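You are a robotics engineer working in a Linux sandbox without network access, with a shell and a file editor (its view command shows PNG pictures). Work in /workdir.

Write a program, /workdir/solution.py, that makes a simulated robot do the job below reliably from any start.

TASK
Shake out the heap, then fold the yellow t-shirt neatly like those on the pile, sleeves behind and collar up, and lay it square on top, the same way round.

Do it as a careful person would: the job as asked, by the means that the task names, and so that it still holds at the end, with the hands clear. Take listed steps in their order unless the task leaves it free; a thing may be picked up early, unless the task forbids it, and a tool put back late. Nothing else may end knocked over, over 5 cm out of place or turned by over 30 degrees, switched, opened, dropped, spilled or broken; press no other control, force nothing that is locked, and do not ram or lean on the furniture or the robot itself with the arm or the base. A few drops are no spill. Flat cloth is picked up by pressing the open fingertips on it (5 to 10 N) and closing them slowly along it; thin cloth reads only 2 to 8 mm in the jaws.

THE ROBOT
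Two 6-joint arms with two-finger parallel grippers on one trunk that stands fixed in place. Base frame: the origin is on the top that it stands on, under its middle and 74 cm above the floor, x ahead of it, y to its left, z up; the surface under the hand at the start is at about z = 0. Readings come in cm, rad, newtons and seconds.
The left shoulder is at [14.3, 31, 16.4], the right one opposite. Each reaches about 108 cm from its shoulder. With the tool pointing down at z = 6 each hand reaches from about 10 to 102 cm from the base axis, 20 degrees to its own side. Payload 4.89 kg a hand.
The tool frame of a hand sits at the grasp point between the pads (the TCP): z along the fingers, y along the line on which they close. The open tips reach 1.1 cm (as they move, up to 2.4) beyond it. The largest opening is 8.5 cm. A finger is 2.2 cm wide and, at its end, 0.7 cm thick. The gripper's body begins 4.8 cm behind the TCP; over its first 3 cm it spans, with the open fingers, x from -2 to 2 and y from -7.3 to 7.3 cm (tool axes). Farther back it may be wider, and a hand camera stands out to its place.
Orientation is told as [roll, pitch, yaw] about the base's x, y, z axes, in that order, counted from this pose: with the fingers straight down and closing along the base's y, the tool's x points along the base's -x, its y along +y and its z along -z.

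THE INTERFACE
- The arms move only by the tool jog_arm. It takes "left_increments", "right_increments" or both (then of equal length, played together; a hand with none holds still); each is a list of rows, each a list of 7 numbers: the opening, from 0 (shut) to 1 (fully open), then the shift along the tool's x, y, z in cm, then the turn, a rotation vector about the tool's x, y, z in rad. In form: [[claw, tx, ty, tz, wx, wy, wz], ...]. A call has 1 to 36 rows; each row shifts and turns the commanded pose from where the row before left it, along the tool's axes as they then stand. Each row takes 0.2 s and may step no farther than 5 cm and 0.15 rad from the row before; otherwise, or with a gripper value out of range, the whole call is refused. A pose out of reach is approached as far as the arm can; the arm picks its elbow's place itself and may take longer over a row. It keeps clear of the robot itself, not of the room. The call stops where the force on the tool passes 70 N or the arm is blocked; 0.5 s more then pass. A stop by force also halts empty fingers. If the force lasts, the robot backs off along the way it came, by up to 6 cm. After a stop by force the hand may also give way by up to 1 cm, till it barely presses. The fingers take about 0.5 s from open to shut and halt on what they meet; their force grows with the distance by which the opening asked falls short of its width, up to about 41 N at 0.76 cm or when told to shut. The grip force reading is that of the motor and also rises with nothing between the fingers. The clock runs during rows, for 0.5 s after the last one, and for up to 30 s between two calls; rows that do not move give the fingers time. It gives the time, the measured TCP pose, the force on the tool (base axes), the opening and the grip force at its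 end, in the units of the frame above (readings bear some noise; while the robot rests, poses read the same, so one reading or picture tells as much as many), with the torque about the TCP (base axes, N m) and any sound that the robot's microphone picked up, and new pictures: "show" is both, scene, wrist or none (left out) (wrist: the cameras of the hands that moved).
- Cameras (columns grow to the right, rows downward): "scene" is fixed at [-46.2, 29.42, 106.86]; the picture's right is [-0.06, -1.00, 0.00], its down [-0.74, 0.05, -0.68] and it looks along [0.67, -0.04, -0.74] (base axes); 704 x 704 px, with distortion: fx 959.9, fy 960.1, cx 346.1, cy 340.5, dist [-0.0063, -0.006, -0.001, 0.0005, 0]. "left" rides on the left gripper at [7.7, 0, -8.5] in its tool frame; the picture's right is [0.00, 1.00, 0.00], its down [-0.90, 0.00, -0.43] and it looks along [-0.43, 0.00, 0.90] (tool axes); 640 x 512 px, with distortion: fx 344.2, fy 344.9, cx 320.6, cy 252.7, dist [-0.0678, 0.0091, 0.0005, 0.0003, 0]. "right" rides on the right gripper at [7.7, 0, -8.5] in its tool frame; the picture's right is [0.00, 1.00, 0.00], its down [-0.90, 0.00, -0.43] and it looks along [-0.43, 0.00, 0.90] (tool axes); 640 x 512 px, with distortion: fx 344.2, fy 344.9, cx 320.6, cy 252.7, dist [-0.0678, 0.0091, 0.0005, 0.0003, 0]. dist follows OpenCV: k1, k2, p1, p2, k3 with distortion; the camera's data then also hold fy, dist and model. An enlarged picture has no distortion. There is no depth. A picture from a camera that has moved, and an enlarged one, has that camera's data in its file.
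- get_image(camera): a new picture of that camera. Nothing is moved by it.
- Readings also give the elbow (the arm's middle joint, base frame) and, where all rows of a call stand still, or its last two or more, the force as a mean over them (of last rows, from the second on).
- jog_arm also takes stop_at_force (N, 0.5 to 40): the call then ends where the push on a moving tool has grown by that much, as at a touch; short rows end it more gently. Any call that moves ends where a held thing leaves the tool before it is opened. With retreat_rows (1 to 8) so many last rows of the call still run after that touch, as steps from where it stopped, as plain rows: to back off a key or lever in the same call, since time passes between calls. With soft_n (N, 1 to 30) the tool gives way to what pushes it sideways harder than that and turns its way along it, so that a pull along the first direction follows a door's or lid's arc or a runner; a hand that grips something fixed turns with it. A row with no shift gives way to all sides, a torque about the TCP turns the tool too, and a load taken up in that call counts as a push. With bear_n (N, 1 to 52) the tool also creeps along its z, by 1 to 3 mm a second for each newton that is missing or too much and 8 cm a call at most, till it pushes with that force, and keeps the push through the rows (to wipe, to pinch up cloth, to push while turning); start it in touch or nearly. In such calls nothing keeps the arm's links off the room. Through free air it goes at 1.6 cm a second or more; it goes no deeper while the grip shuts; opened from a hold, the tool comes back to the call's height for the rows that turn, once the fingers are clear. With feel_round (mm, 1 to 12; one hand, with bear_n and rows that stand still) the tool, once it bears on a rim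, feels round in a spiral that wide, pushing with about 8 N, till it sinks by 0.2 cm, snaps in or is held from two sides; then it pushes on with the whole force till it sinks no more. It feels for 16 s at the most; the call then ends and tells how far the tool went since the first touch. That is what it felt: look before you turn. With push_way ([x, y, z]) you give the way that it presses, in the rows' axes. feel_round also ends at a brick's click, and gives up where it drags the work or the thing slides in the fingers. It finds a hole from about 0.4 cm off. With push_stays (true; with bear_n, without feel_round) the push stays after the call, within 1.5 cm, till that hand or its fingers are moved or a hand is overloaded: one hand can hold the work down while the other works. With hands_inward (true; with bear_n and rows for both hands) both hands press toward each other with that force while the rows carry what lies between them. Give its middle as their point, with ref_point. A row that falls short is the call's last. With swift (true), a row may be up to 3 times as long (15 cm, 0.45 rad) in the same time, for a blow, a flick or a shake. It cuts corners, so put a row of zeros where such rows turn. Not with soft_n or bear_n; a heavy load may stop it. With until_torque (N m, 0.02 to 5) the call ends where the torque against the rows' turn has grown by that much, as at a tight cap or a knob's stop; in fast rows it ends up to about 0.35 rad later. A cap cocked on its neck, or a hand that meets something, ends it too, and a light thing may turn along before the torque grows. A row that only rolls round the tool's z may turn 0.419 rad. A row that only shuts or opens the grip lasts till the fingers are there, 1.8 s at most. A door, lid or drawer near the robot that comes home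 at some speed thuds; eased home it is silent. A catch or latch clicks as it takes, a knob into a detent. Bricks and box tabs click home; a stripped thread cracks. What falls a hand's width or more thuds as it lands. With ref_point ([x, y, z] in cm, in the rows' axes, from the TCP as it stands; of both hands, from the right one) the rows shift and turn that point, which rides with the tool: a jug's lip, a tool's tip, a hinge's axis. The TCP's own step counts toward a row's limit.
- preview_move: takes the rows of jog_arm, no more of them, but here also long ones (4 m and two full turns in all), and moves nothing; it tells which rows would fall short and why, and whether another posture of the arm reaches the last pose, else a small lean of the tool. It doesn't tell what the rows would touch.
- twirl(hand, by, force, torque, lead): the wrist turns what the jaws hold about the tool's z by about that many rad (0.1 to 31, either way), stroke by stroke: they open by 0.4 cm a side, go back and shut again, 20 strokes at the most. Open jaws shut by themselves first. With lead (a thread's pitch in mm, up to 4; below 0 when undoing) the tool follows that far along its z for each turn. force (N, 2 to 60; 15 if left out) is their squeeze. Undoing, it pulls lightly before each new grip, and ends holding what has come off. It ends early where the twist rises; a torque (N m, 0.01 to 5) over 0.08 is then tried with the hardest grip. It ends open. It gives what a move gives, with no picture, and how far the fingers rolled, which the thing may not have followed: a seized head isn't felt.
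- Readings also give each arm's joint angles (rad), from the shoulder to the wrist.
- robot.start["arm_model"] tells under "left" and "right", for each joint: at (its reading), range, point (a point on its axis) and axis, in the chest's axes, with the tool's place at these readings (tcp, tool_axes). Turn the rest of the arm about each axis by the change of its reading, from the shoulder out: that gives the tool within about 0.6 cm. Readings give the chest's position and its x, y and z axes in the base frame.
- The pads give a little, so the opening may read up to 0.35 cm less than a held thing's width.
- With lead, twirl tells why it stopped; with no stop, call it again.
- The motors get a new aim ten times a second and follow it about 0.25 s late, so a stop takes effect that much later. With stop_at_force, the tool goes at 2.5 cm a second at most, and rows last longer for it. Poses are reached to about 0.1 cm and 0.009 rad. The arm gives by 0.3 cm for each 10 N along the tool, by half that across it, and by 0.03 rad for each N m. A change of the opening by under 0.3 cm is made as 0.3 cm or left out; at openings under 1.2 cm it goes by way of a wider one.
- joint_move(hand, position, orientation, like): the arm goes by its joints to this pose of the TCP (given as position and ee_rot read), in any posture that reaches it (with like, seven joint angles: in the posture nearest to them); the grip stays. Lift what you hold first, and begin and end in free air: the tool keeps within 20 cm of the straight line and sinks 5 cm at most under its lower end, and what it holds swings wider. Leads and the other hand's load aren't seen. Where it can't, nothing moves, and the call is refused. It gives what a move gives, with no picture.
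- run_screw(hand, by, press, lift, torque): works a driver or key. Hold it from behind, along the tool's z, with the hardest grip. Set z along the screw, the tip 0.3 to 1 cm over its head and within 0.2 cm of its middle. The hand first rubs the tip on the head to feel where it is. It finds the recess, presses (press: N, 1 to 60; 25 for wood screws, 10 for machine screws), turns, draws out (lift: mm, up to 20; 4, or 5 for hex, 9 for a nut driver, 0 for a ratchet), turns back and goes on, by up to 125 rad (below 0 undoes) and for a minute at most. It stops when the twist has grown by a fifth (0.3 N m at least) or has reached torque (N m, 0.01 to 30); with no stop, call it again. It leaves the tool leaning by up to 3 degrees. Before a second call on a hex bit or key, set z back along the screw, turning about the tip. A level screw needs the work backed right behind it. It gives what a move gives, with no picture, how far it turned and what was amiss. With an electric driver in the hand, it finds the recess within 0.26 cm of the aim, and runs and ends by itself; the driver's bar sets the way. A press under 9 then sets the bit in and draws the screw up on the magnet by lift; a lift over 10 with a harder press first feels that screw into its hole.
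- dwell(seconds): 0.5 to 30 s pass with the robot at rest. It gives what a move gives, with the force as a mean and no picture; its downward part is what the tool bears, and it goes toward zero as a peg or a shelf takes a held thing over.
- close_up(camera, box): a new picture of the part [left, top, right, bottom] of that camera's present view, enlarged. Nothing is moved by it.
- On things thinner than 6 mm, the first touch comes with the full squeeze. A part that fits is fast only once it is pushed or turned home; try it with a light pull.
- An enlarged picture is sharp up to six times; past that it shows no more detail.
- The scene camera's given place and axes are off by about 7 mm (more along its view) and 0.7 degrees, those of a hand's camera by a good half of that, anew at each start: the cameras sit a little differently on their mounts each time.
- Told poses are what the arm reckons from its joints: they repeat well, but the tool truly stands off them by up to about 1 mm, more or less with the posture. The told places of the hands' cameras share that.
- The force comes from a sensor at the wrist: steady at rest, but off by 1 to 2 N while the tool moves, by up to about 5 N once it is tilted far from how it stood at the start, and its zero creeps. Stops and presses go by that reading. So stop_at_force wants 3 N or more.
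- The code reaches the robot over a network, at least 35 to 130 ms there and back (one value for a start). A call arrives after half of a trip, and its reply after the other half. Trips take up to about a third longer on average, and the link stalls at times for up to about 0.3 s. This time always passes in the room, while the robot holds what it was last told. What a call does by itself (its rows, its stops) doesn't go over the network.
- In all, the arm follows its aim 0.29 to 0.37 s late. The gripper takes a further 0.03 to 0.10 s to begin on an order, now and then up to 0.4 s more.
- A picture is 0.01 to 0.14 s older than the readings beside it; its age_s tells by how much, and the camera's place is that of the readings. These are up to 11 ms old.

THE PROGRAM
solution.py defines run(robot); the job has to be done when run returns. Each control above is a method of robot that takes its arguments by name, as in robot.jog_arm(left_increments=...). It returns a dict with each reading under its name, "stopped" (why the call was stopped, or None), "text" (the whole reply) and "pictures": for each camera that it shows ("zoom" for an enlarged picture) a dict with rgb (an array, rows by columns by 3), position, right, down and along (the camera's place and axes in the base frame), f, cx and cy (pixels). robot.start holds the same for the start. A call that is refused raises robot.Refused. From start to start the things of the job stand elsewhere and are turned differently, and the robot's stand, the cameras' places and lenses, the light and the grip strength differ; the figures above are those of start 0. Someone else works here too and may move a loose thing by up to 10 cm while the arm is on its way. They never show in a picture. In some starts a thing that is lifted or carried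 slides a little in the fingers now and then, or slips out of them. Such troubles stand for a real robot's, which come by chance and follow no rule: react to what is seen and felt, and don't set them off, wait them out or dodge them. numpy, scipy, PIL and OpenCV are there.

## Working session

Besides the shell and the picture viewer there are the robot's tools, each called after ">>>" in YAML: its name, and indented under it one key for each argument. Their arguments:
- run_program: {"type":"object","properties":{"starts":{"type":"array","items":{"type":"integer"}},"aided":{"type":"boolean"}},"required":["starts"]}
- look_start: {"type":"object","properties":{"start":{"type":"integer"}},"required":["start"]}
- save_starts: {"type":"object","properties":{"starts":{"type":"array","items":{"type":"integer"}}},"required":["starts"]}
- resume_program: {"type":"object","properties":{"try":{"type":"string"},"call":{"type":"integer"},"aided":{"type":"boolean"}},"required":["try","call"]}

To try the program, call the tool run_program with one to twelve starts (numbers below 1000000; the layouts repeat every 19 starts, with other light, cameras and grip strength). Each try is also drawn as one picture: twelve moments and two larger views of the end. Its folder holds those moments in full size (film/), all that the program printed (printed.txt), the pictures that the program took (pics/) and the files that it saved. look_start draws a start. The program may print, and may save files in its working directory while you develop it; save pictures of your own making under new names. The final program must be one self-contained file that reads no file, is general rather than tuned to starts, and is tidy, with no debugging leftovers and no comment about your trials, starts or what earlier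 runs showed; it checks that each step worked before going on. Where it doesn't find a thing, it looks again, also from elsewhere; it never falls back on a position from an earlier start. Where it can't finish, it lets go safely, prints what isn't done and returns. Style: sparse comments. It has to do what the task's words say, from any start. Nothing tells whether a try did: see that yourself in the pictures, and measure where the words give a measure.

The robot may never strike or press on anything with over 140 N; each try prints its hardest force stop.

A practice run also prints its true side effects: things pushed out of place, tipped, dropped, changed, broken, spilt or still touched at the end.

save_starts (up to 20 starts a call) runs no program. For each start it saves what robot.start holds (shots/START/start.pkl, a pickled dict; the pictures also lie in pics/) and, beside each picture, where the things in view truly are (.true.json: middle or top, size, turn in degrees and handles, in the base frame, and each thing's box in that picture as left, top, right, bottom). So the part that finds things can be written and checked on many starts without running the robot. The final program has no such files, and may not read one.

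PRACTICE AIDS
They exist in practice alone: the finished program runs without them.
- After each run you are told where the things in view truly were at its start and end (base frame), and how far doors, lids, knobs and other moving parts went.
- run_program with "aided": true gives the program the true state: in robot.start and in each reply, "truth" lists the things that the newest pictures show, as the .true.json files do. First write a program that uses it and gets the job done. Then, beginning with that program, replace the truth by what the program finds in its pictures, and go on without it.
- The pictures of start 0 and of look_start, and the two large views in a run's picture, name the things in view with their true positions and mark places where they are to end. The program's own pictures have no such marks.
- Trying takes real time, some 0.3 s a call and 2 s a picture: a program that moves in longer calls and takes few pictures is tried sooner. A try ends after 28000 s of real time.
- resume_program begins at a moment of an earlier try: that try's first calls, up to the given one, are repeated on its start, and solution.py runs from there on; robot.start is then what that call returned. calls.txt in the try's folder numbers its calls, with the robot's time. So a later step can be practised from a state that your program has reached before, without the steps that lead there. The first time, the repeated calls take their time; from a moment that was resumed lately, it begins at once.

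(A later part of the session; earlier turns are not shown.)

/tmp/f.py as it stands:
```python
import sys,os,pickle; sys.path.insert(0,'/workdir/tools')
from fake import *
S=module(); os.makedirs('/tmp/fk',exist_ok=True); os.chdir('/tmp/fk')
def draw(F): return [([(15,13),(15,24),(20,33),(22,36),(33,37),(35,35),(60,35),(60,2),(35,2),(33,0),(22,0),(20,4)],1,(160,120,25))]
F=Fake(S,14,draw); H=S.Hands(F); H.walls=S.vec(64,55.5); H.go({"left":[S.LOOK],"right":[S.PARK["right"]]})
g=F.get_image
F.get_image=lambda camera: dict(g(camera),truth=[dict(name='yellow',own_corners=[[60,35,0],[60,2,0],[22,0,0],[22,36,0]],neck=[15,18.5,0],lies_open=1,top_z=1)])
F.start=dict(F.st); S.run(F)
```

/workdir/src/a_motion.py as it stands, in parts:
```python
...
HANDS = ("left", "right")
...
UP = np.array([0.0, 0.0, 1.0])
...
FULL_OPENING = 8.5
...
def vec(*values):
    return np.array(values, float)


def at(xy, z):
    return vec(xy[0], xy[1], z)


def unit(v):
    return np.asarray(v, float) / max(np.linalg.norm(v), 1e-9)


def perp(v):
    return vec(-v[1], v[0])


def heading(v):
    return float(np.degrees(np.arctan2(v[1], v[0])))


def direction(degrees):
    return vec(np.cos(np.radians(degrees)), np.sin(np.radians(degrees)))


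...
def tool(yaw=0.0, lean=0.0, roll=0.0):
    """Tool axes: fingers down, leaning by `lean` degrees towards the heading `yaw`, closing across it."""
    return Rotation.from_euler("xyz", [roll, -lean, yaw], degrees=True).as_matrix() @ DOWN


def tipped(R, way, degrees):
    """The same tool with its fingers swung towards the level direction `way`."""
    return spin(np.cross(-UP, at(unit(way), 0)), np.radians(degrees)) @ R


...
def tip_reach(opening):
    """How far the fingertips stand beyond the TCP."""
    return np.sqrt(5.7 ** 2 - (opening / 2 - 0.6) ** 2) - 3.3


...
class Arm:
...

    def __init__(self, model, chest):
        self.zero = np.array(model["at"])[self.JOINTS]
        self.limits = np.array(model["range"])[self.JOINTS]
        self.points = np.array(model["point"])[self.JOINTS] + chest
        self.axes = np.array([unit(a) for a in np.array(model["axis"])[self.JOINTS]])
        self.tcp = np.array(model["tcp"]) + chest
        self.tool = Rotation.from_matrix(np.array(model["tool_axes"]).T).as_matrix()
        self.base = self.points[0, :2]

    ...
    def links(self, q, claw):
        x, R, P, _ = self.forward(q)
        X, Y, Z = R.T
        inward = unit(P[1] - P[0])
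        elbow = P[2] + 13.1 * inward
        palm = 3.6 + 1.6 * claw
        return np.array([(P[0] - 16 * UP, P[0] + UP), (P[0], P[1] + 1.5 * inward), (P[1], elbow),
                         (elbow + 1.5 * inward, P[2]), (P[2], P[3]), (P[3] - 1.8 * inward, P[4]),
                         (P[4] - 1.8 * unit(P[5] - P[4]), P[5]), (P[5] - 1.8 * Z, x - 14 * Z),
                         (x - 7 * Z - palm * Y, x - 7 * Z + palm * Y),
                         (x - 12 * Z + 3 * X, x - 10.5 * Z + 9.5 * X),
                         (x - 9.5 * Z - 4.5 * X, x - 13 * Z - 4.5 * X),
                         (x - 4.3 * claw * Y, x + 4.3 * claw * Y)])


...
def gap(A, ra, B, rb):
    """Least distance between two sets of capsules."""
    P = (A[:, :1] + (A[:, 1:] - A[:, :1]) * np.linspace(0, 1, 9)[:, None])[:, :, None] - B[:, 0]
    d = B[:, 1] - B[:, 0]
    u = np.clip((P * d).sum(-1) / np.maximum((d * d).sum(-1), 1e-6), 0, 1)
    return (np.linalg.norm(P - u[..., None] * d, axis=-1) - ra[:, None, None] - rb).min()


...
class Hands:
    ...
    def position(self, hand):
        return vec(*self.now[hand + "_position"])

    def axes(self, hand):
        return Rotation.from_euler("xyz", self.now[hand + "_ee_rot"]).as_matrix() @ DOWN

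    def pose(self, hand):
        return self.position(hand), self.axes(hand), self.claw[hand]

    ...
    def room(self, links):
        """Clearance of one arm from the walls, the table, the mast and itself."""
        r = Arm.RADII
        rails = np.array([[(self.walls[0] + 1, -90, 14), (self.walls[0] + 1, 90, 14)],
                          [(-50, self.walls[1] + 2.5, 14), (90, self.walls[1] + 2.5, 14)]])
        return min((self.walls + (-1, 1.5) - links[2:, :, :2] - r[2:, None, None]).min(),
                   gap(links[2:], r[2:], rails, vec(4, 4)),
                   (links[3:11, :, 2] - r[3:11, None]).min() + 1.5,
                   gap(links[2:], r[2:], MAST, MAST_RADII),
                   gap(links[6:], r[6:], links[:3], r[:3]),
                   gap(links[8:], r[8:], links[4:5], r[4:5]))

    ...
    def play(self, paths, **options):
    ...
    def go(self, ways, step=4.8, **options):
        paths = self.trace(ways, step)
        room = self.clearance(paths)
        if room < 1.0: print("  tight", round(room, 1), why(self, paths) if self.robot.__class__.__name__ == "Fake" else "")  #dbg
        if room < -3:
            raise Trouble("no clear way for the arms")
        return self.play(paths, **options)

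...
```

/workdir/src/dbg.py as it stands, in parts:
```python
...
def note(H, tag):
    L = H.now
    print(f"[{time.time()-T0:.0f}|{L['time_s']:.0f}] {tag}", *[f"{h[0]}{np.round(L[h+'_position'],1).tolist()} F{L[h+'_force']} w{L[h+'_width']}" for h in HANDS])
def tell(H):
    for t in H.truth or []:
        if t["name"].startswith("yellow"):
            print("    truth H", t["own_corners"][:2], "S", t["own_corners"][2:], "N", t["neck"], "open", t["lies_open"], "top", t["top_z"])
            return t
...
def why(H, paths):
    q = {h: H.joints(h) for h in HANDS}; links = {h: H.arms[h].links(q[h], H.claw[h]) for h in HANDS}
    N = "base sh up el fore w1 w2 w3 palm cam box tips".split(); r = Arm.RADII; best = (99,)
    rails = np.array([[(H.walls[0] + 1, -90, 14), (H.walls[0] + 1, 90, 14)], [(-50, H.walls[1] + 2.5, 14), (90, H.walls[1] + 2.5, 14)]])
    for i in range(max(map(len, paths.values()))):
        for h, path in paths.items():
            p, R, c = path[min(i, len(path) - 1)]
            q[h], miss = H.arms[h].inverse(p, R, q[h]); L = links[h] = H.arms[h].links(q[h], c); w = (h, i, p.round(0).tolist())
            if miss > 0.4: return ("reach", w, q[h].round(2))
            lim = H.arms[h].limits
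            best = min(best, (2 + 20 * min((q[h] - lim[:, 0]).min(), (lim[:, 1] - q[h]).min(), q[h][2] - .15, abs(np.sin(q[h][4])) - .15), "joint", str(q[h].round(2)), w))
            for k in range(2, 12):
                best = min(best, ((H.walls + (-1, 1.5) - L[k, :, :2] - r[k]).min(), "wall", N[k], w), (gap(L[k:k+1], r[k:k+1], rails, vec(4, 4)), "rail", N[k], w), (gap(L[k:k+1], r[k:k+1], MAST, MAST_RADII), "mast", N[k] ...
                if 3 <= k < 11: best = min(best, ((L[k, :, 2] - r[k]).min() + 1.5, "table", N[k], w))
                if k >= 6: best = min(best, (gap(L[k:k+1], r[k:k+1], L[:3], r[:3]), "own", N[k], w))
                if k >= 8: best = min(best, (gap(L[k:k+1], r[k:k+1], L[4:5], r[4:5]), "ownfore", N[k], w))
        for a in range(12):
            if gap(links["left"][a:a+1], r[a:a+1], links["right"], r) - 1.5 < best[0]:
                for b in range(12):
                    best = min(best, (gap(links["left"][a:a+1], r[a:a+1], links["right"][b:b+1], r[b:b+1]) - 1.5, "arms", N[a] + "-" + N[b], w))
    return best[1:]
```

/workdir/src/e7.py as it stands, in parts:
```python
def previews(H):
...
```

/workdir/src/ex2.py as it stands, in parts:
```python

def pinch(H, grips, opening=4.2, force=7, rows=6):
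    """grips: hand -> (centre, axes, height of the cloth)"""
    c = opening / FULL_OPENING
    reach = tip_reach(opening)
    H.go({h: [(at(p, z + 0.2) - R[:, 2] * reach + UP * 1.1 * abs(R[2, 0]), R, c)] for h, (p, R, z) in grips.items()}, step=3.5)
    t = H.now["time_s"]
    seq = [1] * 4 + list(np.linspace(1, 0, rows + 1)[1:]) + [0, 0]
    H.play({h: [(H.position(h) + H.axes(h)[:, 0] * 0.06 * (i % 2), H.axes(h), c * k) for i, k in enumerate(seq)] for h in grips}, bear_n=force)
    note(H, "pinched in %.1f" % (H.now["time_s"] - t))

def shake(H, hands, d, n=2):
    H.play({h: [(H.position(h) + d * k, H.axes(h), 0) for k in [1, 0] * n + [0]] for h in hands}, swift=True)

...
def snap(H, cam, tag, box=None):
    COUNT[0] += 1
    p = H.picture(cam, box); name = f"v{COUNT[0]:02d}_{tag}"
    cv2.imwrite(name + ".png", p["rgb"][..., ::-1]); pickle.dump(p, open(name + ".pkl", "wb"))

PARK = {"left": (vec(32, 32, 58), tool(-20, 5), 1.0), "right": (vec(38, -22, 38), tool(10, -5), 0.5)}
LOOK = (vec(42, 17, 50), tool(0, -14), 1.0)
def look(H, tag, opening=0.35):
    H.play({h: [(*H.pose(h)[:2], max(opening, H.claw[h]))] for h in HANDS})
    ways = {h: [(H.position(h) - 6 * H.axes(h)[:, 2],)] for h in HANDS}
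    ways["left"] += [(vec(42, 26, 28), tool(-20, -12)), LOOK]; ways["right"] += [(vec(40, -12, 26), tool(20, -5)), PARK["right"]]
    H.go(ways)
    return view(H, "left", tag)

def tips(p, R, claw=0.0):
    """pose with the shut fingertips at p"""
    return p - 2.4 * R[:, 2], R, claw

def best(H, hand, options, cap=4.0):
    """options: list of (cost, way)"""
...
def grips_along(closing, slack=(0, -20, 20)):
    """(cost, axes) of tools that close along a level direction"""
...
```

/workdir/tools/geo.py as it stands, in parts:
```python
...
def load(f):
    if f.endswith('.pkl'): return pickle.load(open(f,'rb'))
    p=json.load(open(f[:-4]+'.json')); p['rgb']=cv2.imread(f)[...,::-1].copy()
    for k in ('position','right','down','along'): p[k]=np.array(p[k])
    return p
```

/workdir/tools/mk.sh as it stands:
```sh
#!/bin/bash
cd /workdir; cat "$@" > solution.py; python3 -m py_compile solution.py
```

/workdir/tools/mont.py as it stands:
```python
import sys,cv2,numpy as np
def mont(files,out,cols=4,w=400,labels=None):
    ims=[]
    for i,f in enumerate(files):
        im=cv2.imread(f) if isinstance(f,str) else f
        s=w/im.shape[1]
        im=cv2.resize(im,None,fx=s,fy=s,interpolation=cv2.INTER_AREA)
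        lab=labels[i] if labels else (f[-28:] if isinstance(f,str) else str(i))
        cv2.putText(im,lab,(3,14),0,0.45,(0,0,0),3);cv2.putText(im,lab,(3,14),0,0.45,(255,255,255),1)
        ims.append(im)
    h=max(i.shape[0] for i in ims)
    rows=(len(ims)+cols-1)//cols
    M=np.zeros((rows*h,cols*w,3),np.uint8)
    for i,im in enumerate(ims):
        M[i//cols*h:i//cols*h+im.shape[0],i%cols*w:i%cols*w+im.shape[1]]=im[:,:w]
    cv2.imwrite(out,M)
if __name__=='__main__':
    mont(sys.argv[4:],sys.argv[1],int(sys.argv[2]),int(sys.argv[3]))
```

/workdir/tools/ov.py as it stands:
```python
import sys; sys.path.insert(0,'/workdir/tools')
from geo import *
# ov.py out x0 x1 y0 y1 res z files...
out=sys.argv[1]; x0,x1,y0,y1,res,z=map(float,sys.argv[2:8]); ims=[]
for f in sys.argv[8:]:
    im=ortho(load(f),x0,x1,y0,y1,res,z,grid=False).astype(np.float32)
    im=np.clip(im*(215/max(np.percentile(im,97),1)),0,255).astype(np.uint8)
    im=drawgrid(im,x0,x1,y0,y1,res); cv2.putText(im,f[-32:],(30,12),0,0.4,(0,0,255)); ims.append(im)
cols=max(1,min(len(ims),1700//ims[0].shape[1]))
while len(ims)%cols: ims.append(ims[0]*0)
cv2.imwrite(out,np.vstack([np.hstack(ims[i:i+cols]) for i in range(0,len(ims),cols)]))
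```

View /workdir/view/a.png

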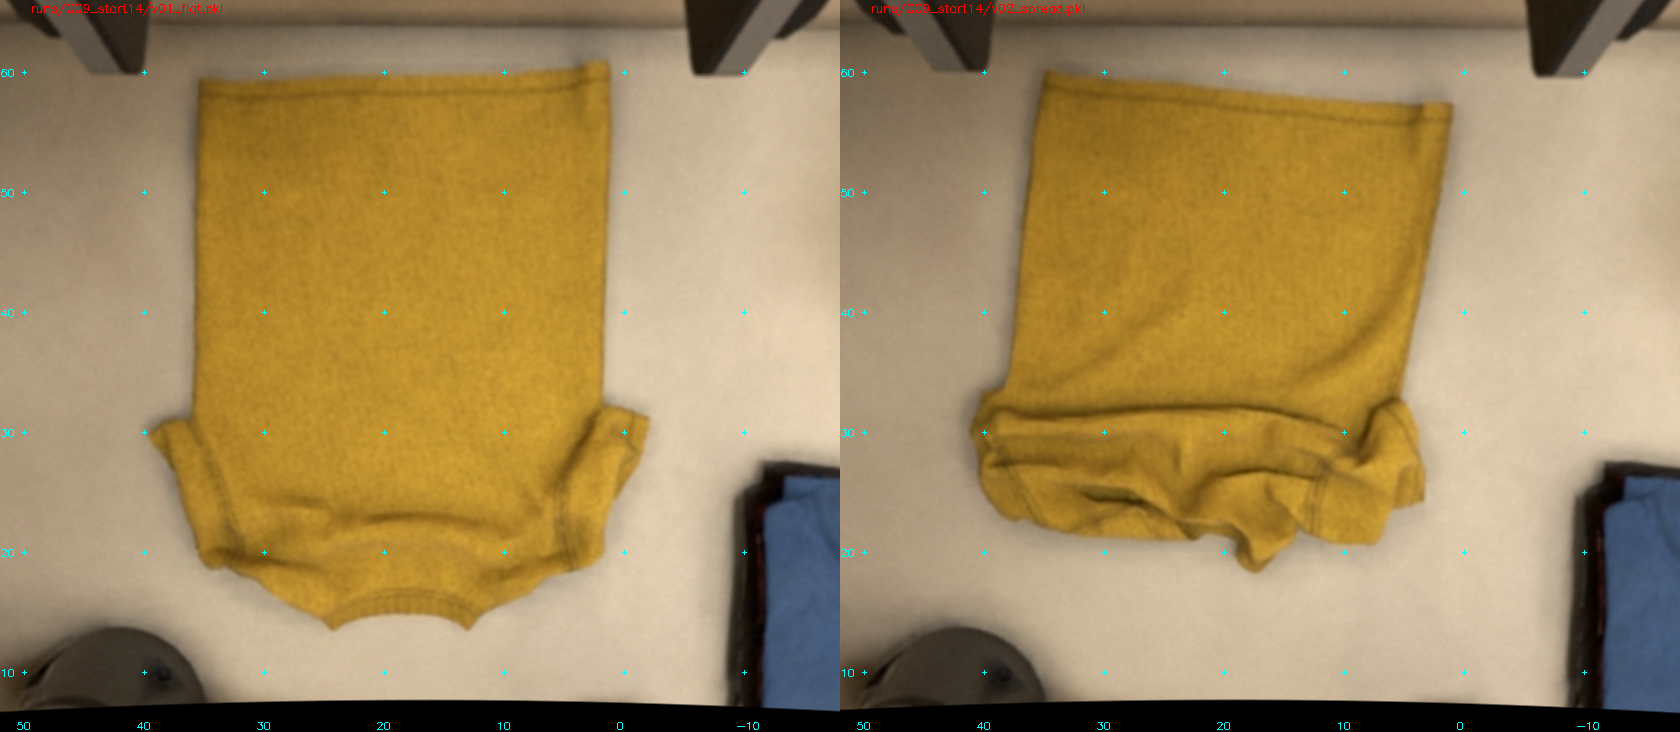

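```bash
cd /workdir; python3 - <<'E'
import pickle
o=pickle.load(open('runs/009_start14/previews.dat','rb'))
for r,w,p,R,c,t in sorted(o,key=lambda x:x[0]): print(round(r,1),w[:2],p.round(0),c,t[:150].replace('\n',' '))
E
```

```text
-1.8 ('own', 'cam') [24. 39. 11.] 0.5 left hand would fall short: row 2 (row 2: the arm would meet the robot's body; short by 3.2 cm and 0.0 rad; no clear posture reaches the last pose fro
-1.7 ('own', 'palm') [14. 39. 10.] 0.0 left hand would fall short: row 2 (row 2: the arm would meet the robot's body; short by 5.7 cm and 0.0 rad; no clear posture reaches the last pose fro
-1.5 ('own', 'cam') [17. 30.  6.] 0.5 left hand would fall short: row 2 (row 2: the arm would meet the robot's body; short by 4.6 cm and 0.0 rad; no clear posture reaches the last pose fro
-1.3 ('own', 'cam') [14. 26. 10.] 0.5 left hand would fall short: row 2 (row 2: the arm would meet the robot's body; short by 5.1 cm and 0.0 rad; no clear posture reaches the last pose fro
-1.3 ('own', 'tips') [13. 42.  4.] 0.0 left hand would fall short: row 2 (row 2: the arm would meet the robot's body; short by 6.3 cm and 0.0 rad; no clear posture reaches the last pose fro
-1.2 ('own', 'cam') [20. 33.  7.] 0.0 left hand would fall short: row 2 (row 2: the arm would meet the robot's body; short by 2.4 cm and 0.0 rad; no clear posture reaches the last pose fro
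-1.0 ('own', 'cam') [24. 32.  8.] 0.5 left hand would fall short: row 2 (row 2: the arm would meet the robot's body; short by 2.1 cm and 0.0 rad; no clear posture reaches the last pose fro
-1.0 ('own', 'palm') [14. 38. 12.] 0.0 left hand would fall short: row 2 (row 2: the arm would meet the robot's body; short by 6.2 cm and 0.0 rad; no clear posture reaches the last pose fro
-1.0 ('own', 'palm') [21. 45. 13.] 0.5 left hand would fall short: row 2 (row 2: the arm would meet the robot's body; short by 5.1 cm and 0.0 rad; no clear posture reaches the last pose fro
-0.5 ('own', 'tips') [19. 30. 13.] 0.5 left hand would fall short: row 2 (row 2: the arm would meet the robot's body; short by 6.2 cm and 0.0 rad; no clear posture reaches the last pose fro
-0.4 ('own', 'palm') [19. 29. 12.] 0.0 left hand would fall short: row 2 (row 2: the arm would meet the robot's body; short by 4.6 cm and 0.0 rad; no clear posture reaches the last pose fro
-0.3 ('own', 'tips') [14. 37. 11.] 0.5 left hand would fall short: row 2 (row 2: the arm would meet the robot's body; short by 5.5 cm and 0.0 rad; no clear posture reaches the last pose fro
-0.2 ('own', 'cam') [18. 25. 11.] 0.0 left hand would fall short: row 2 (row 2: the arm would meet the robot's body; short by 1.2 cm and 0.0 rad; no clear posture reaches the last pose fro
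-0.1 ('own', 'cam') [12. 21. 10.] 0.0 left hand would fall short: row 2 (row 2: the arm would meet the robot's body; short by 1.6 cm and 0.0 rad; no clear posture reaches the last pose fro
-0.0 ('own', 'w2') [13. 25.  4.] 0.0 left hand would fall short: row 2 (row 2: the arm would meet the robot's body; short by 4.4 cm and 0.0 rad; no clear posture reaches the last pose fro
0.0 ('own', 'cam') [19. 22.  5.] 0.0 left hand would fall short: row 2 (row 2: the arm would meet the robot's body; short by 2.5 cm and 0.0 rad; no clear posture reaches the last pose fro
0.1 ('own', 'palm') [20. 36. 13.] 0.5 left hand would fall short: row 2 (row 2: the arm would meet the robot's body; short by 1.9 cm and 0.0 rad; no clear posture reaches the last pose fro
0.2 ('own', 'cam') [12. 28.  4.] 0.5 left hand would fall short: row 2 (row 2: the arm would meet the robot's body; short by 0.7 cm and 0.0 rad; no clear posture reaches the last pose fro
0.4 ('own', 'palm') [22. 23. 11.] 0.0 left hand would fall short: row 2 (row 2: the arm would meet the robot's body; short by 2.1 cm and 0.0 rad; no clear posture reaches the last pose fro
0.5 ('own', 'palm') [22. 29.  8.] 0.5 left hand would fall short: row 2 (row 2: the arm would meet the robot's body; short by 3.6 cm and 0.0 rad; no clear posture reaches the last pose fro
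0.8 ('own', 'palm') [19. 41. 14.] 0.5 left hand would fall short: row 2 (row 2: the arm would meet the robot's body; short by 2.4 cm and 0.0 rad; no clear posture reaches the last pose fro
1.0 ('own', 'palm') [14. 35. 11.] 0.0 left hand would fall short: row 2 (row 2: the arm would meet the robot's body; short by 3.9 cm and 0.0 rad; no clear posture reaches the last pose fro
1.4 ('own', 'cam') [21. 25.  5.] 0.5 every row is in reach
1.7 ('own', 'cam') [19. 39.  5.] 0.0 left hand would fall short: row 2 (row 2: the arm would meet the robot's body; short by 1.6 cm and 0.0 rad; no clear posture reaches the last pose fro
1.8 ('own', 'cam') [21. 23.  9.] 0.0 every row is in reach
2.1 ('own', 'cam') [24. 25.  6.] 0.0 every row is in reach
2.2 ('own', 'cam') [19. 29. 11.] 0.5 every row is in reach
2.2 ('own', 'cam') [21. 21.  6.] 0.0 every row is in reach
2.4 ('own', 'cam') [17. 25. 12.] 0.5 every row is in reach
2.5 ('own', 'cam') [24. 27.  9.] 0.5 every row is in reach
2.7 ('own', 'box') [16. 34.  5.] 0.0 left hand would fall short: row 2 (row 2: the arm would meet the robot's body; short by 2.1 cm and 0.0 rad; no clear posture reaches the last pose fro
3.0 ('own', 'palm') [23. 30.  9.] 0.5 left hand would fall short: row 2 (row 2: the arm would meet the robot's body; short by 0.6 cm and 0.0 rad; no clear posture reaches the last pose fro
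3.0 ('own', 'cam') [17. 19. 14.] 0.5 every row is in reach
3.1 ('own', 'palm') [23. 31.  9.] 0.0 left hand would fall short: row 2 (row 2: the arm would meet the robot's body; short by 1.5 cm and 0.0 rad; no clear posture reaches the last pose fro
3.6 ('own', 'palm') [21. 35.  7.] 0.0 left hand would fall short: row 2 (row 2: the arm would meet the robot's body; short by 2.1 cm and 0.0 rad; no clear posture reaches the last pose fro
3.7 ('own', 'tips') [17. 36. 13.] 0.0 every row is in reach
3.8 ('own', 'tips') [19. 34. 11.] 0.0 every row is in reach
3.8 ('own', 'cam') [20. 34. 12.] 0.0 every row is in reach
3.9 ('own', 'palm') [21. 38.  7.] 0.0 every row is in reach
4.1 ('own', 'box') [23. 39.  9.] 0.0 every row is in reach
4.1 ('own', 'cam') [21. 30. 10.] 0.5 every row is in reach
4.3 ('own', 'cam') [24. 25.  3.] 0.5 every row is in reach
4.3 ('own', 'palm') [23. 30. 14.] 0.0 left hand would fall short: row 2 (row 2: the arm would meet the robot's body; short by 0.6 cm and 0.0 rad; no clear posture reaches the last pose fro
4.4 ('own', 'palm') [23. 41.  7.] 0.0 every row is in reach
4.8 ('own', 'cam') [26. 37.  9.] 0.5 every row is in reach
```

```bash
cd /workdir; python3 - <<'E'
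import re
s=open('src/a_motion.py').read()
s=s.replace("""        palm = 3.6 + 1.6 * claw
""","").replace("(x - 7 * Z - palm * Y, x - 7 * Z + palm * Y)","(x - 7 * Z - (3.6 + 1.6 * claw) * Y, x - 7 * Z + (3.6 + 1.6 * claw) * Y)")
s=s.replace("gap(links[6:], r[6:], links[:3], r[:3]),","gap(links[6:], r[6:] + Arm.GUARD, links[:3], r[:3]),")
s=s.replace("""1.0)

    def __init__(self, model""","""1.0)
    GUARD = vec(1.0, 1.0, 3.0, 0.8, 2.0, 1.5)

    def __init__(self, model""")
open('src/a_motion.py','w').write(s)
s=open('src/dbg.py').read()
s=s.replace("(gap(L[k:k+1], r[k:k+1], L[:3], r[:3]), \"own\"","(gap(L[k:k+1], r[k:k+1] + Arm.GUARD[k - 6], L[:3], r[:3]), \"own\"")
open('src/dbg.py','w').write(s)
E
cat > src/e8.py <<'E'

def run(robot):
    H = Hands(robot); H.walls = vec(64, 55.5)
    eL, nL = vec(50.8, 35.7), unit(vec(0.35, -0.93))
    eR, nR = vec(32.6, 13.3), unit(vec(0.97, -0.23))
    gL, gR = eL + 1.2 * nL, eR + 1.0 * nR
    RL = tipped(tool(heading(nL) - 90), direction(heading(nL) + 90), 15); RR = tool(heading(nR) + 90)
    H.go({"left": [(at(gL, 25), RL, 0.5), (at(gL, 10),)], "right": [(vec(35, 0, 25), tool(40), 0.5), (at(gR, 10), RR)]})
    pinch(H, {"left": (gL, RL, 0.7), "right": (gR, RR, 0.7)})
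    C = 18.5
    def pair(x, z, lean, y=C, twist=0, inward=0, D=27.0):
        return {"left": (vec(x, y + D / 2, z), tipped(tool(-90 - twist, inward), (1, 0), lean)), "right": (vec(x, y - D / 2, z), tipped(tool(90 + twist, inward), (1, 0), lean))}
    H.go({h: [(at(H.position(h), 15),), pair(40, 50, 0)[h]] for h in HANDS}); note(H, "up")
    shake(H, HANDS, vec(0, 0, -8))
    H.go({h: [pair(40, 49, 0, inward=20, twist=30)[h], pair(40, 48, 10)[h], pair(56, 47, 20)[h], pair(36, 26, -5)[h], pair(25, 14, -25, inward=15)[h]] for h in HANDS}, step=[4.8, 4.8, 4.8, 4.5, 4]); note(H, "low")
    snap(H, "scene", "low"); tell(H)
    H.go({h: [pair(22.5, 7, -30, inward=15, D=19)[h], pair(21.5, 2.9, -35, inward=10, D=14)[h]] for h in HANDS}, step=3); note(H, "in")
    snap(H, "scene", "in"); tell(H); snap(H, "left", "in"); snap(H, "right", "in")
    H.go({h: [pair(21, 2.8, -38, inward=10, D=27.5)[h]] for h in HANDS}, step=2); note(H, "out")
    P, m, t = look(H, "flat")
E
tools/mk.sh src/a_motion.py src/b_see.py src/dbg.py src/ex2.py src/e8.py; python3 /tmp/f.py
```

```text
[0|11] pinched in 3.0 l[50.7, 34.4, 3.3] F[0.0, 0.0, 0.0] w0.3 r[33.6, 13.0, 3.1] F[0.0, 0.0, 0.0] w0.3
[0|14] up l[40.0, 32.0, 50.0] F[0.0, 0.0, 0.0] w0.3 r[40.0, 5.0, 50.0] F[0.0, 0.0, 0.0] w0.3
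[0|22] low l[25.0, 32.0, 14.0] F[0.0, 0.0, 0.0] w0.3 r[25.0, 5.0, 14.0] F[0.0, 0.0, 0.0] w0.3
    truth H [[60, 35, 0], [60, 2, 0]] S [[22, 0, 0], [22, 36, 0]] N [15, 18.5, 0] open 1 top 1
[1|23] in l[21.5, 25.5, 2.9] F[0.0, 0.0, 0.0] w0.3 r[21.5, 11.5, 2.9] F[0.0, 0.0, 0.0] w0.3
    truth H [[60, 35, 0], [60, 2, 0]] S [[22, 0, 0], [22, 36, 0]] N [15, 18.5, 0] open 1 top 1
[1|25] out l[21.0, 32.2, 2.8] F[0.0, 0.0, 0.0] w0.3 r[21.0, 4.7, 2.8] F[0.0, 0.0, 0.0] w0.3
    truth H [[60, 35, 0], [60, 2, 0]] S [[22, 0, 0], [22, 36, 0]] N [15, 18.5, 0] open 1 top 1
    area 1480
```

>>> resume_program:
  try: "006_start14"
  call: 41
  aided: true

```text
start 14: the program ran to its end; ended at 141 s after 15 calls; force stops 0; side effects: none; picture: runs/010_start14/film.png
truly, at the start (base frame, cm): yellow t-shirt middle [30.5, 26.7, 3.5], its own corners (two of the hem, then the upper outer ends) [[22.4, 27.7, 0.2], [30.2, 29.0, 0.1], [31.4, 16.7, 0.1], [24.9, 34.4, 0.3]], the middle of its top edge [39.3, 20.8, 0.2], 17% lying open; folded blue t-shirt middle [14.9, -19.7, 5.2], turned -96.0 degrees; folded red t-shirt middle [15.0, -20.8, 3.1], turned -95.0 degrees
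truly, at the end (base frame, cm): yellow t-shirt middle [34.7, 18.6, 0.5], its own corners (two of the hem, then the upper outer ends) [[58.5, 35.8, 1.2], [59.3, 3.3, 1.1], [23.5, -6.2, 1.0], [23.6, 42.4, 0.1]], the middle of its top edge [15.4, 18.5, 0.2], 86% lying open; folded blue t-shirt middle [14.9, -19.7, 5.2], turned -96.0 degrees; folded red t-shirt middle [15.0, -20.8, 3.1], turned -95.0 degrees; folded grey t-shirt middle [15.6, -20.4, 1.0], turned -97.0 degrees
[84|120] pinched in 8.6 l[50.9, 34.4, 2.8] F[0.0, 0.1, 6.6] w0.33 r[33.7, 13.2, 2.6] F[1.3, -0.7, 6.7] w0.59
[112|123] up l[40.0, 32.3, 49.8] F[0.4, 0.0, -0.3] w0.3 r[40.0, 5.0, 49.6] F[0.0, 0.0, -0.6] w0.22
[160|131] low l[25.0, 32.0, 14.0] F[0.1, 0.0, 0.9] w0.3 r[24.9, 5.0, 14.0] F[0.9, 0.5, 0.0] w0.22
    truth H [[59.3, 35.2, 1.2], [59.5, 3.4, 1.0]] S [[26.6, -2.6, 2.6], [22.4, 37.5, 2.5]] N [20.5, 18.5, 9.4] open 0.72 top 14.4
[178|133] in l[21.5, 25.5, 3.0] F[0.4, 0.9, 1.3] w0.3 r[21.5, 11.4, 2.9] F[1.2, -0.2, 1.9] w0.22
    truth H [[58.5, 35.8, 1.3], [59.3, 3.3, 1.1]] S [[20.7, -1.2, 1.1], [21.1, 36.5, 0.1]] N [19.0, 19.2, 0.2] open 0.75 top 3.9
[201|135] out l[21.0, 32.2, 2.8] F[0.1, -0.4, 1.2] w0.3 r[21.0, 4.8, 2.8] F[1.6, 0.6, 0.1] w0.22
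    truth H [[58.5, 35.8, 1.2], [59.3, 3.3, 1.1]] S [[23.5, -6.2, 1.0], [23.6, 42.4, 0.1]] N [15.4, 18.5, 0.2] open 0.86 top 4.0
    area 1528
```

```bash
cd /workdir; R=$(ls -d runs/* | tail -1); python3 tools/ov.py view/b.png 5 66 -18 52 9 0.6 $R/v*flat.pkl; python3 tools/mont.py view/a.png 3 560 $R/v0[1-4]*.png view/b.png; grep -n get_image $R/calls.txt | tail -1
```

```text
56:56 141.0 s get_image
```

View /workdir/view/a.png

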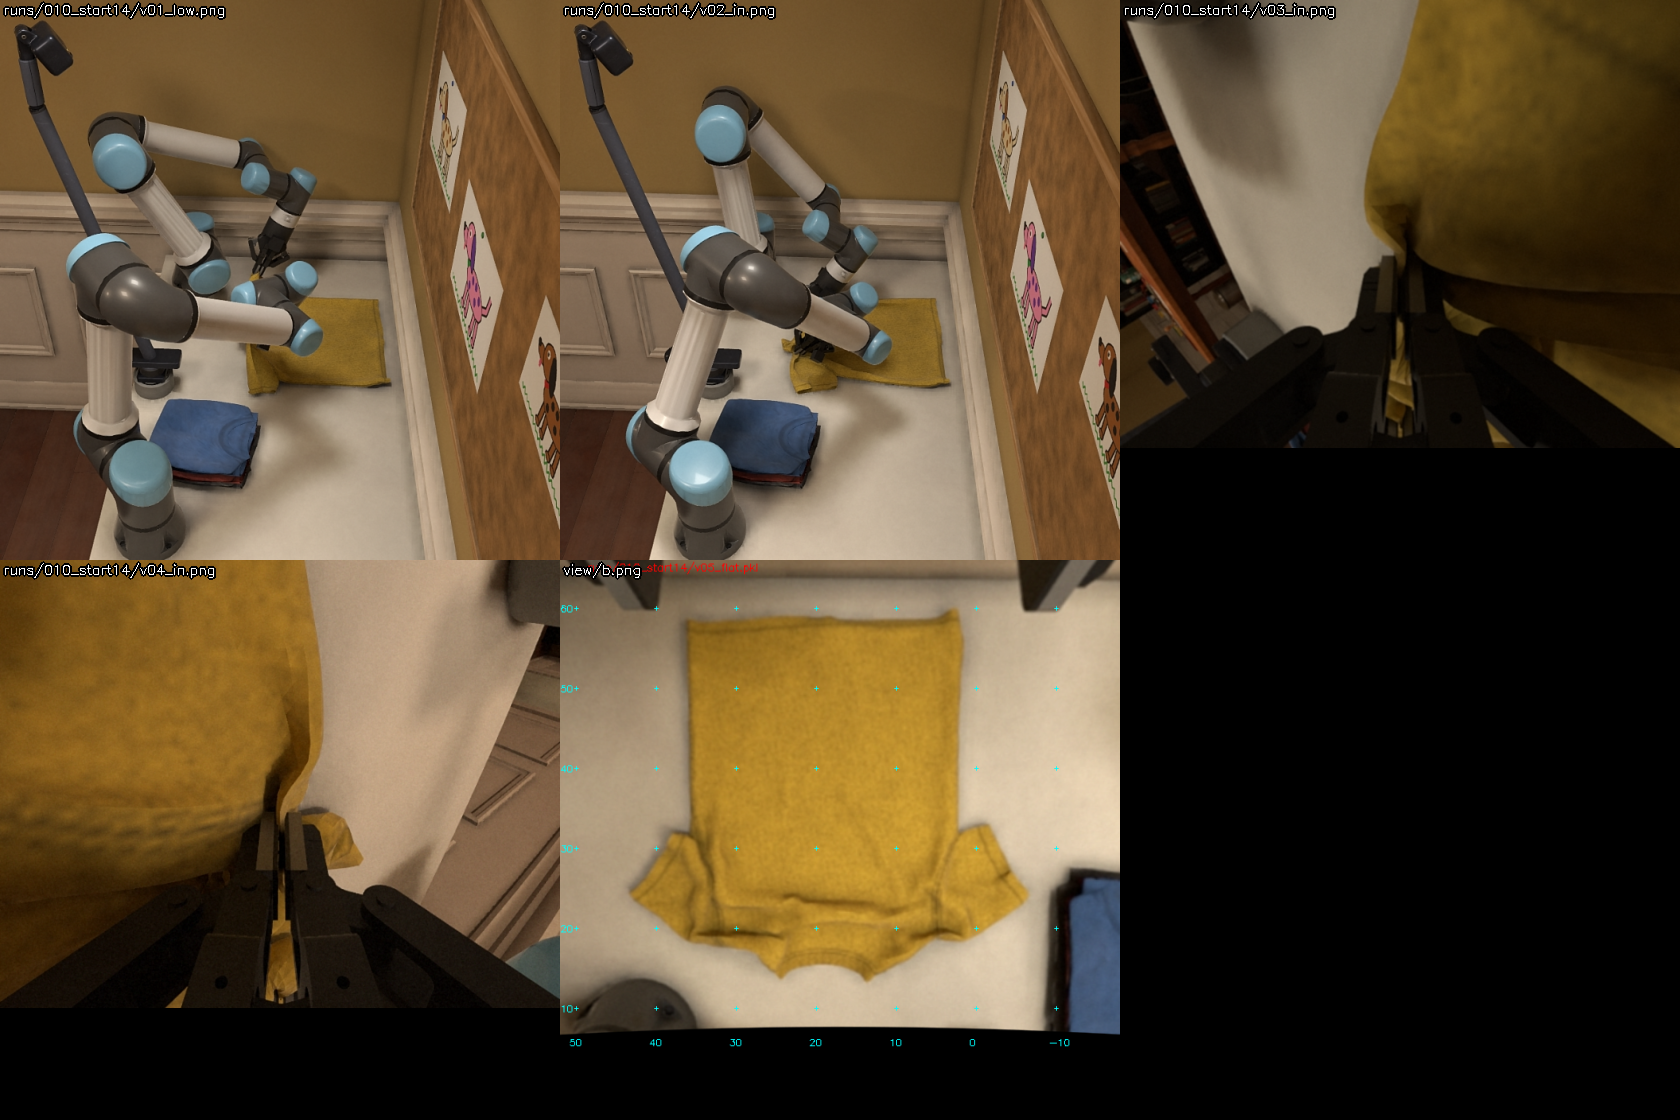

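```bash
cd /workdir; R=runs/010_start14; python3 tools/ov.py view/a.png 8 64 -12 48 17 0.6 $R/v*flat.pkl
```

```text
(no output)
```

View /workdir/view/a.png

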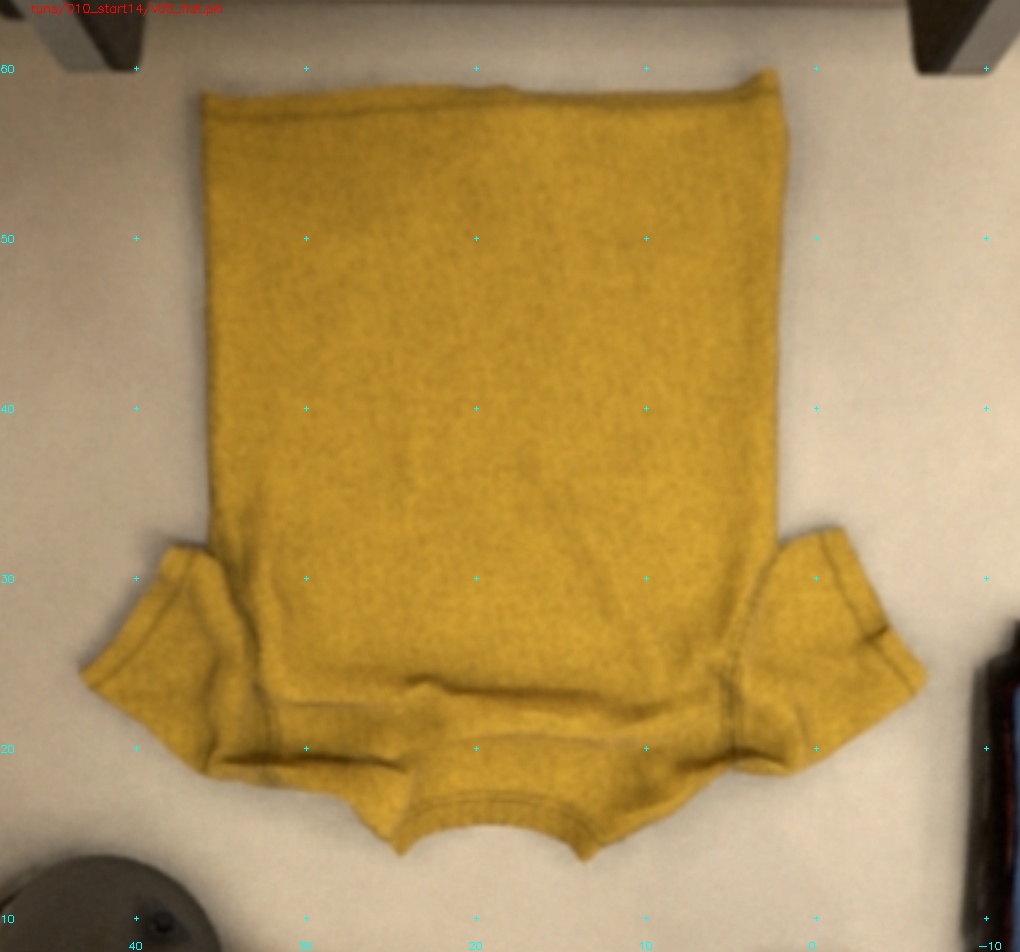

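```bash
cd /workdir; python3 - <<'E'
s=open('src/ex2.py').read()
old=s[s.index("def pinch"):s.index("def shake")]
new='''def pinch(H, grips, opening=4.2, force=7, rows=6, approach=True):
    """grips: hand -> (centre, axes, height of the cloth, level shift while closing)"""
    c = opening / FULL_OPENING
    reach = tip_reach(opening)
    H.go({h: [(at(g[0], g[2] + 0.2) - g[1][:, 2] * reach + UP * (1.1 * abs(g[1][2, 0]) + opening / 2 * abs(g[1][2, 1])), g[1], c)] for h, g in grips.items()}, step=3.5)
    t = H.now["time_s"]
    seq = [1] * 4 + list(np.linspace(1, 0, rows + 1)[1:]) + [0, 0]
    lead = [0] * 3 + list(np.linspace(0, 1, rows + 1)[1:]) + [1, 1, 1]
    H.play({h: [(H.position(h) + H.axes(h)[:, 0] * 0.06 * (i % 2) + (at(g[3], 0) * u if len(g) > 3 else 0), H.axes(h), c * k) for i, (k, u) in enumerate(zip(seq, lead))] for h, g in grips.items()}, bear_n=force)
    note(H, "pinched in %.1f" % (H.now["time_s"] - t))

'''
s=s.replace(old,new)
s=s.replace('''    H.play({h: [(*H.pose(h)[:2], max(opening, H.claw[h]))] for h in HANDS})
    ways = {h: [(H.position(h) - 6 * H.axes(h)[:, 2],)] for h in HANDS}
''','''    if min(H.claw.values()) < 0.1: H.play({h: [(*H.pose(h)[:2], max(opening, H.claw[h]))] for h in HANDS})
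    ways = {h: [(H.position(h) - 6 * H.axes(h)[:, 2],)] for h in HANDS}
''')
s=s.replace('''(vec(42, 26, 28), tool(-20, -12)), LOOK]; ways["right"] += [(vec(40, -12, 26), tool(20, -5)), PARK["right"]]''','''(vec(42, 26, 28), tool(-20, -12)), LOOK]; ways["right"] += [(vec(42, -12, 22), tool(20, -5)), PARK["right"]]''')
open('src/ex2.py','w').write(s)
E
cat > src/e9.py <<'E'

def fold_side(H, O, down, s, tip, corner, b0=11.0):
    out = s * perp(down)
    near, far = ("left", "right") if s > 0 else ("right", "left")
    ways, grips = {}, {}
    for h, edge in ((near, tip), (far, corner - 2.5 * down)):
        g = edge - 1.0 * out; m = g - 2.1 * out
        r = (m - O) @ out - b0; axis = m - r * out
        if h == near:
            arc = [(r * np.cos(f), 0.8 + 0.75 * r * np.sin(f)) for f in np.radians([30, 60, 90, 120, 150])] + [(-r, 1.8), (-r, 1.8)]
        else:
            arc = [(r, 2), (r - 1.2, 3.5), (r - 3, 4.5), (-r, 4.5), (-r - 1.5, 3.2), (-r - 1.2, 1.8), (-r, 1.5)]
        rolls = [-5, 0, 8, 16, 24, 32, 35]
        def way(R, k):
            return [(at(g, 2) - 12 * R[:, 2], R, 0.5), tips(at(g, 0.3), R, 0.5)] + [tips(at(axis + b * out, z), tipped(R, out, k * roll)) for (b, z), roll in zip(arc, rolls)]
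        ways[h] = best(H, h, [(c + (1 - k), way(R, k)) for c, R in grips_along(out, (0, -20, 20)) for k in (1, 0.5)], cap=2.5)
        grips[h] = (g, ways[h][0][1], 0.7, -2.1 * out)
    H.go({h: ways[h][:1] for h in HANDS})
    pinch(H, grips)
    H.go({h: ways[h][2:5] for h in HANDS}, step=3); snap(H, "scene", "mid"); tell(H)
    H.go({h: ways[h][5:] for h in HANDS}, step=3); note(H, "folded")
    snap(H, "scene", "folded"); tell(H)
    return look(H, "side")

def run(robot):
    H = Hands(robot); H.walls = vec(64, 55.5)
    O = vec(13.8, 18.8); down = unit(vec(58.7, 19.1) - O)
    P, m, t = fold_side(H, O, down, -1, vec(24.2, -6.5), vec(58.8, 1.9))
    if t is None: return
    c = np.array(t["own_corners"])[:, :2]
    corner = c[:2][np.argmax(c[:2, 1])]; tip = c[2:][np.argmax(c[2:, 1])]
    O2 = np.array(t["neck"][:2]) + (0, 0.3); down = unit(corner - perp(down) * 16.9 - O2)
    fold_side(H, O2, down, 1, tip + (0.5, 0.6), corner)
E
tools/mk.sh src/a_motion.py src/b_see.py src/dbg.py src/ex2.py src/e9.py; sed -i 's/own_corners=.*,neck/own_corners=[[58.5,35.8,0],[59,3,0],[23.5,-6,0],[23.6,42.4,0]],neck/' /tmp/f.py; python3 /tmp/f.py
```

```text
    right room 5.3 cost 0.0
    left room 4.8 cost 1.2
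[0|9] pinched in 3.0 l[55.1, 5.0, 3.3] F[0.0, 0.0, 0.0] w0.3 r[24.1, -3.4, 3.1] F[0.0, 0.0, 0.0] w0.3
  tight -0.5 ('arms', 'w2-box', ('right', 6, [24.0, 8.0, 12.0]))
    truth H [[58.5, 35.8, 0], [59, 3, 0]] S [[23.5, -6, 0], [23.6, 42.4, 0]] N [15, 18.5, 0] open 1 top 1
  tight -5.1 ('arms', 'up-w2', ('right', 7, [24.0, 21.0, 4.0]))Traceback (most recent call last):
  File "/tmp/f.py", line 8, in <module>
    F.start=dict(F.st); S.run(F)
                        ~~~~~^^^
  File "/workdir/solution.py", line 469, in run
    P, m, t = fold_side(H, O, down, -1, vec(24.2, -6.5), vec(58.8, 1.9))
              ~~~~~~~~~^^^^^^^^^^^^^^^^^^^^^^^^^^^^^^^^^^^^^^^^^^^^^^^^^
  File "/workdir/solution.py", line 462, in fold_side
    H.go({h: ways[h][5:] for h in HANDS}, step=3); note(H, "folded")
    ~~~~^^^^^^^^^^^^^^^^^^^^^^^^^^^^^^^^^^^^^^^^^
  File "/workdir/solution.py", line 246, in go
    raise Trouble("no clear way for the arms")
sol.Trouble: no clear way for the arms
```

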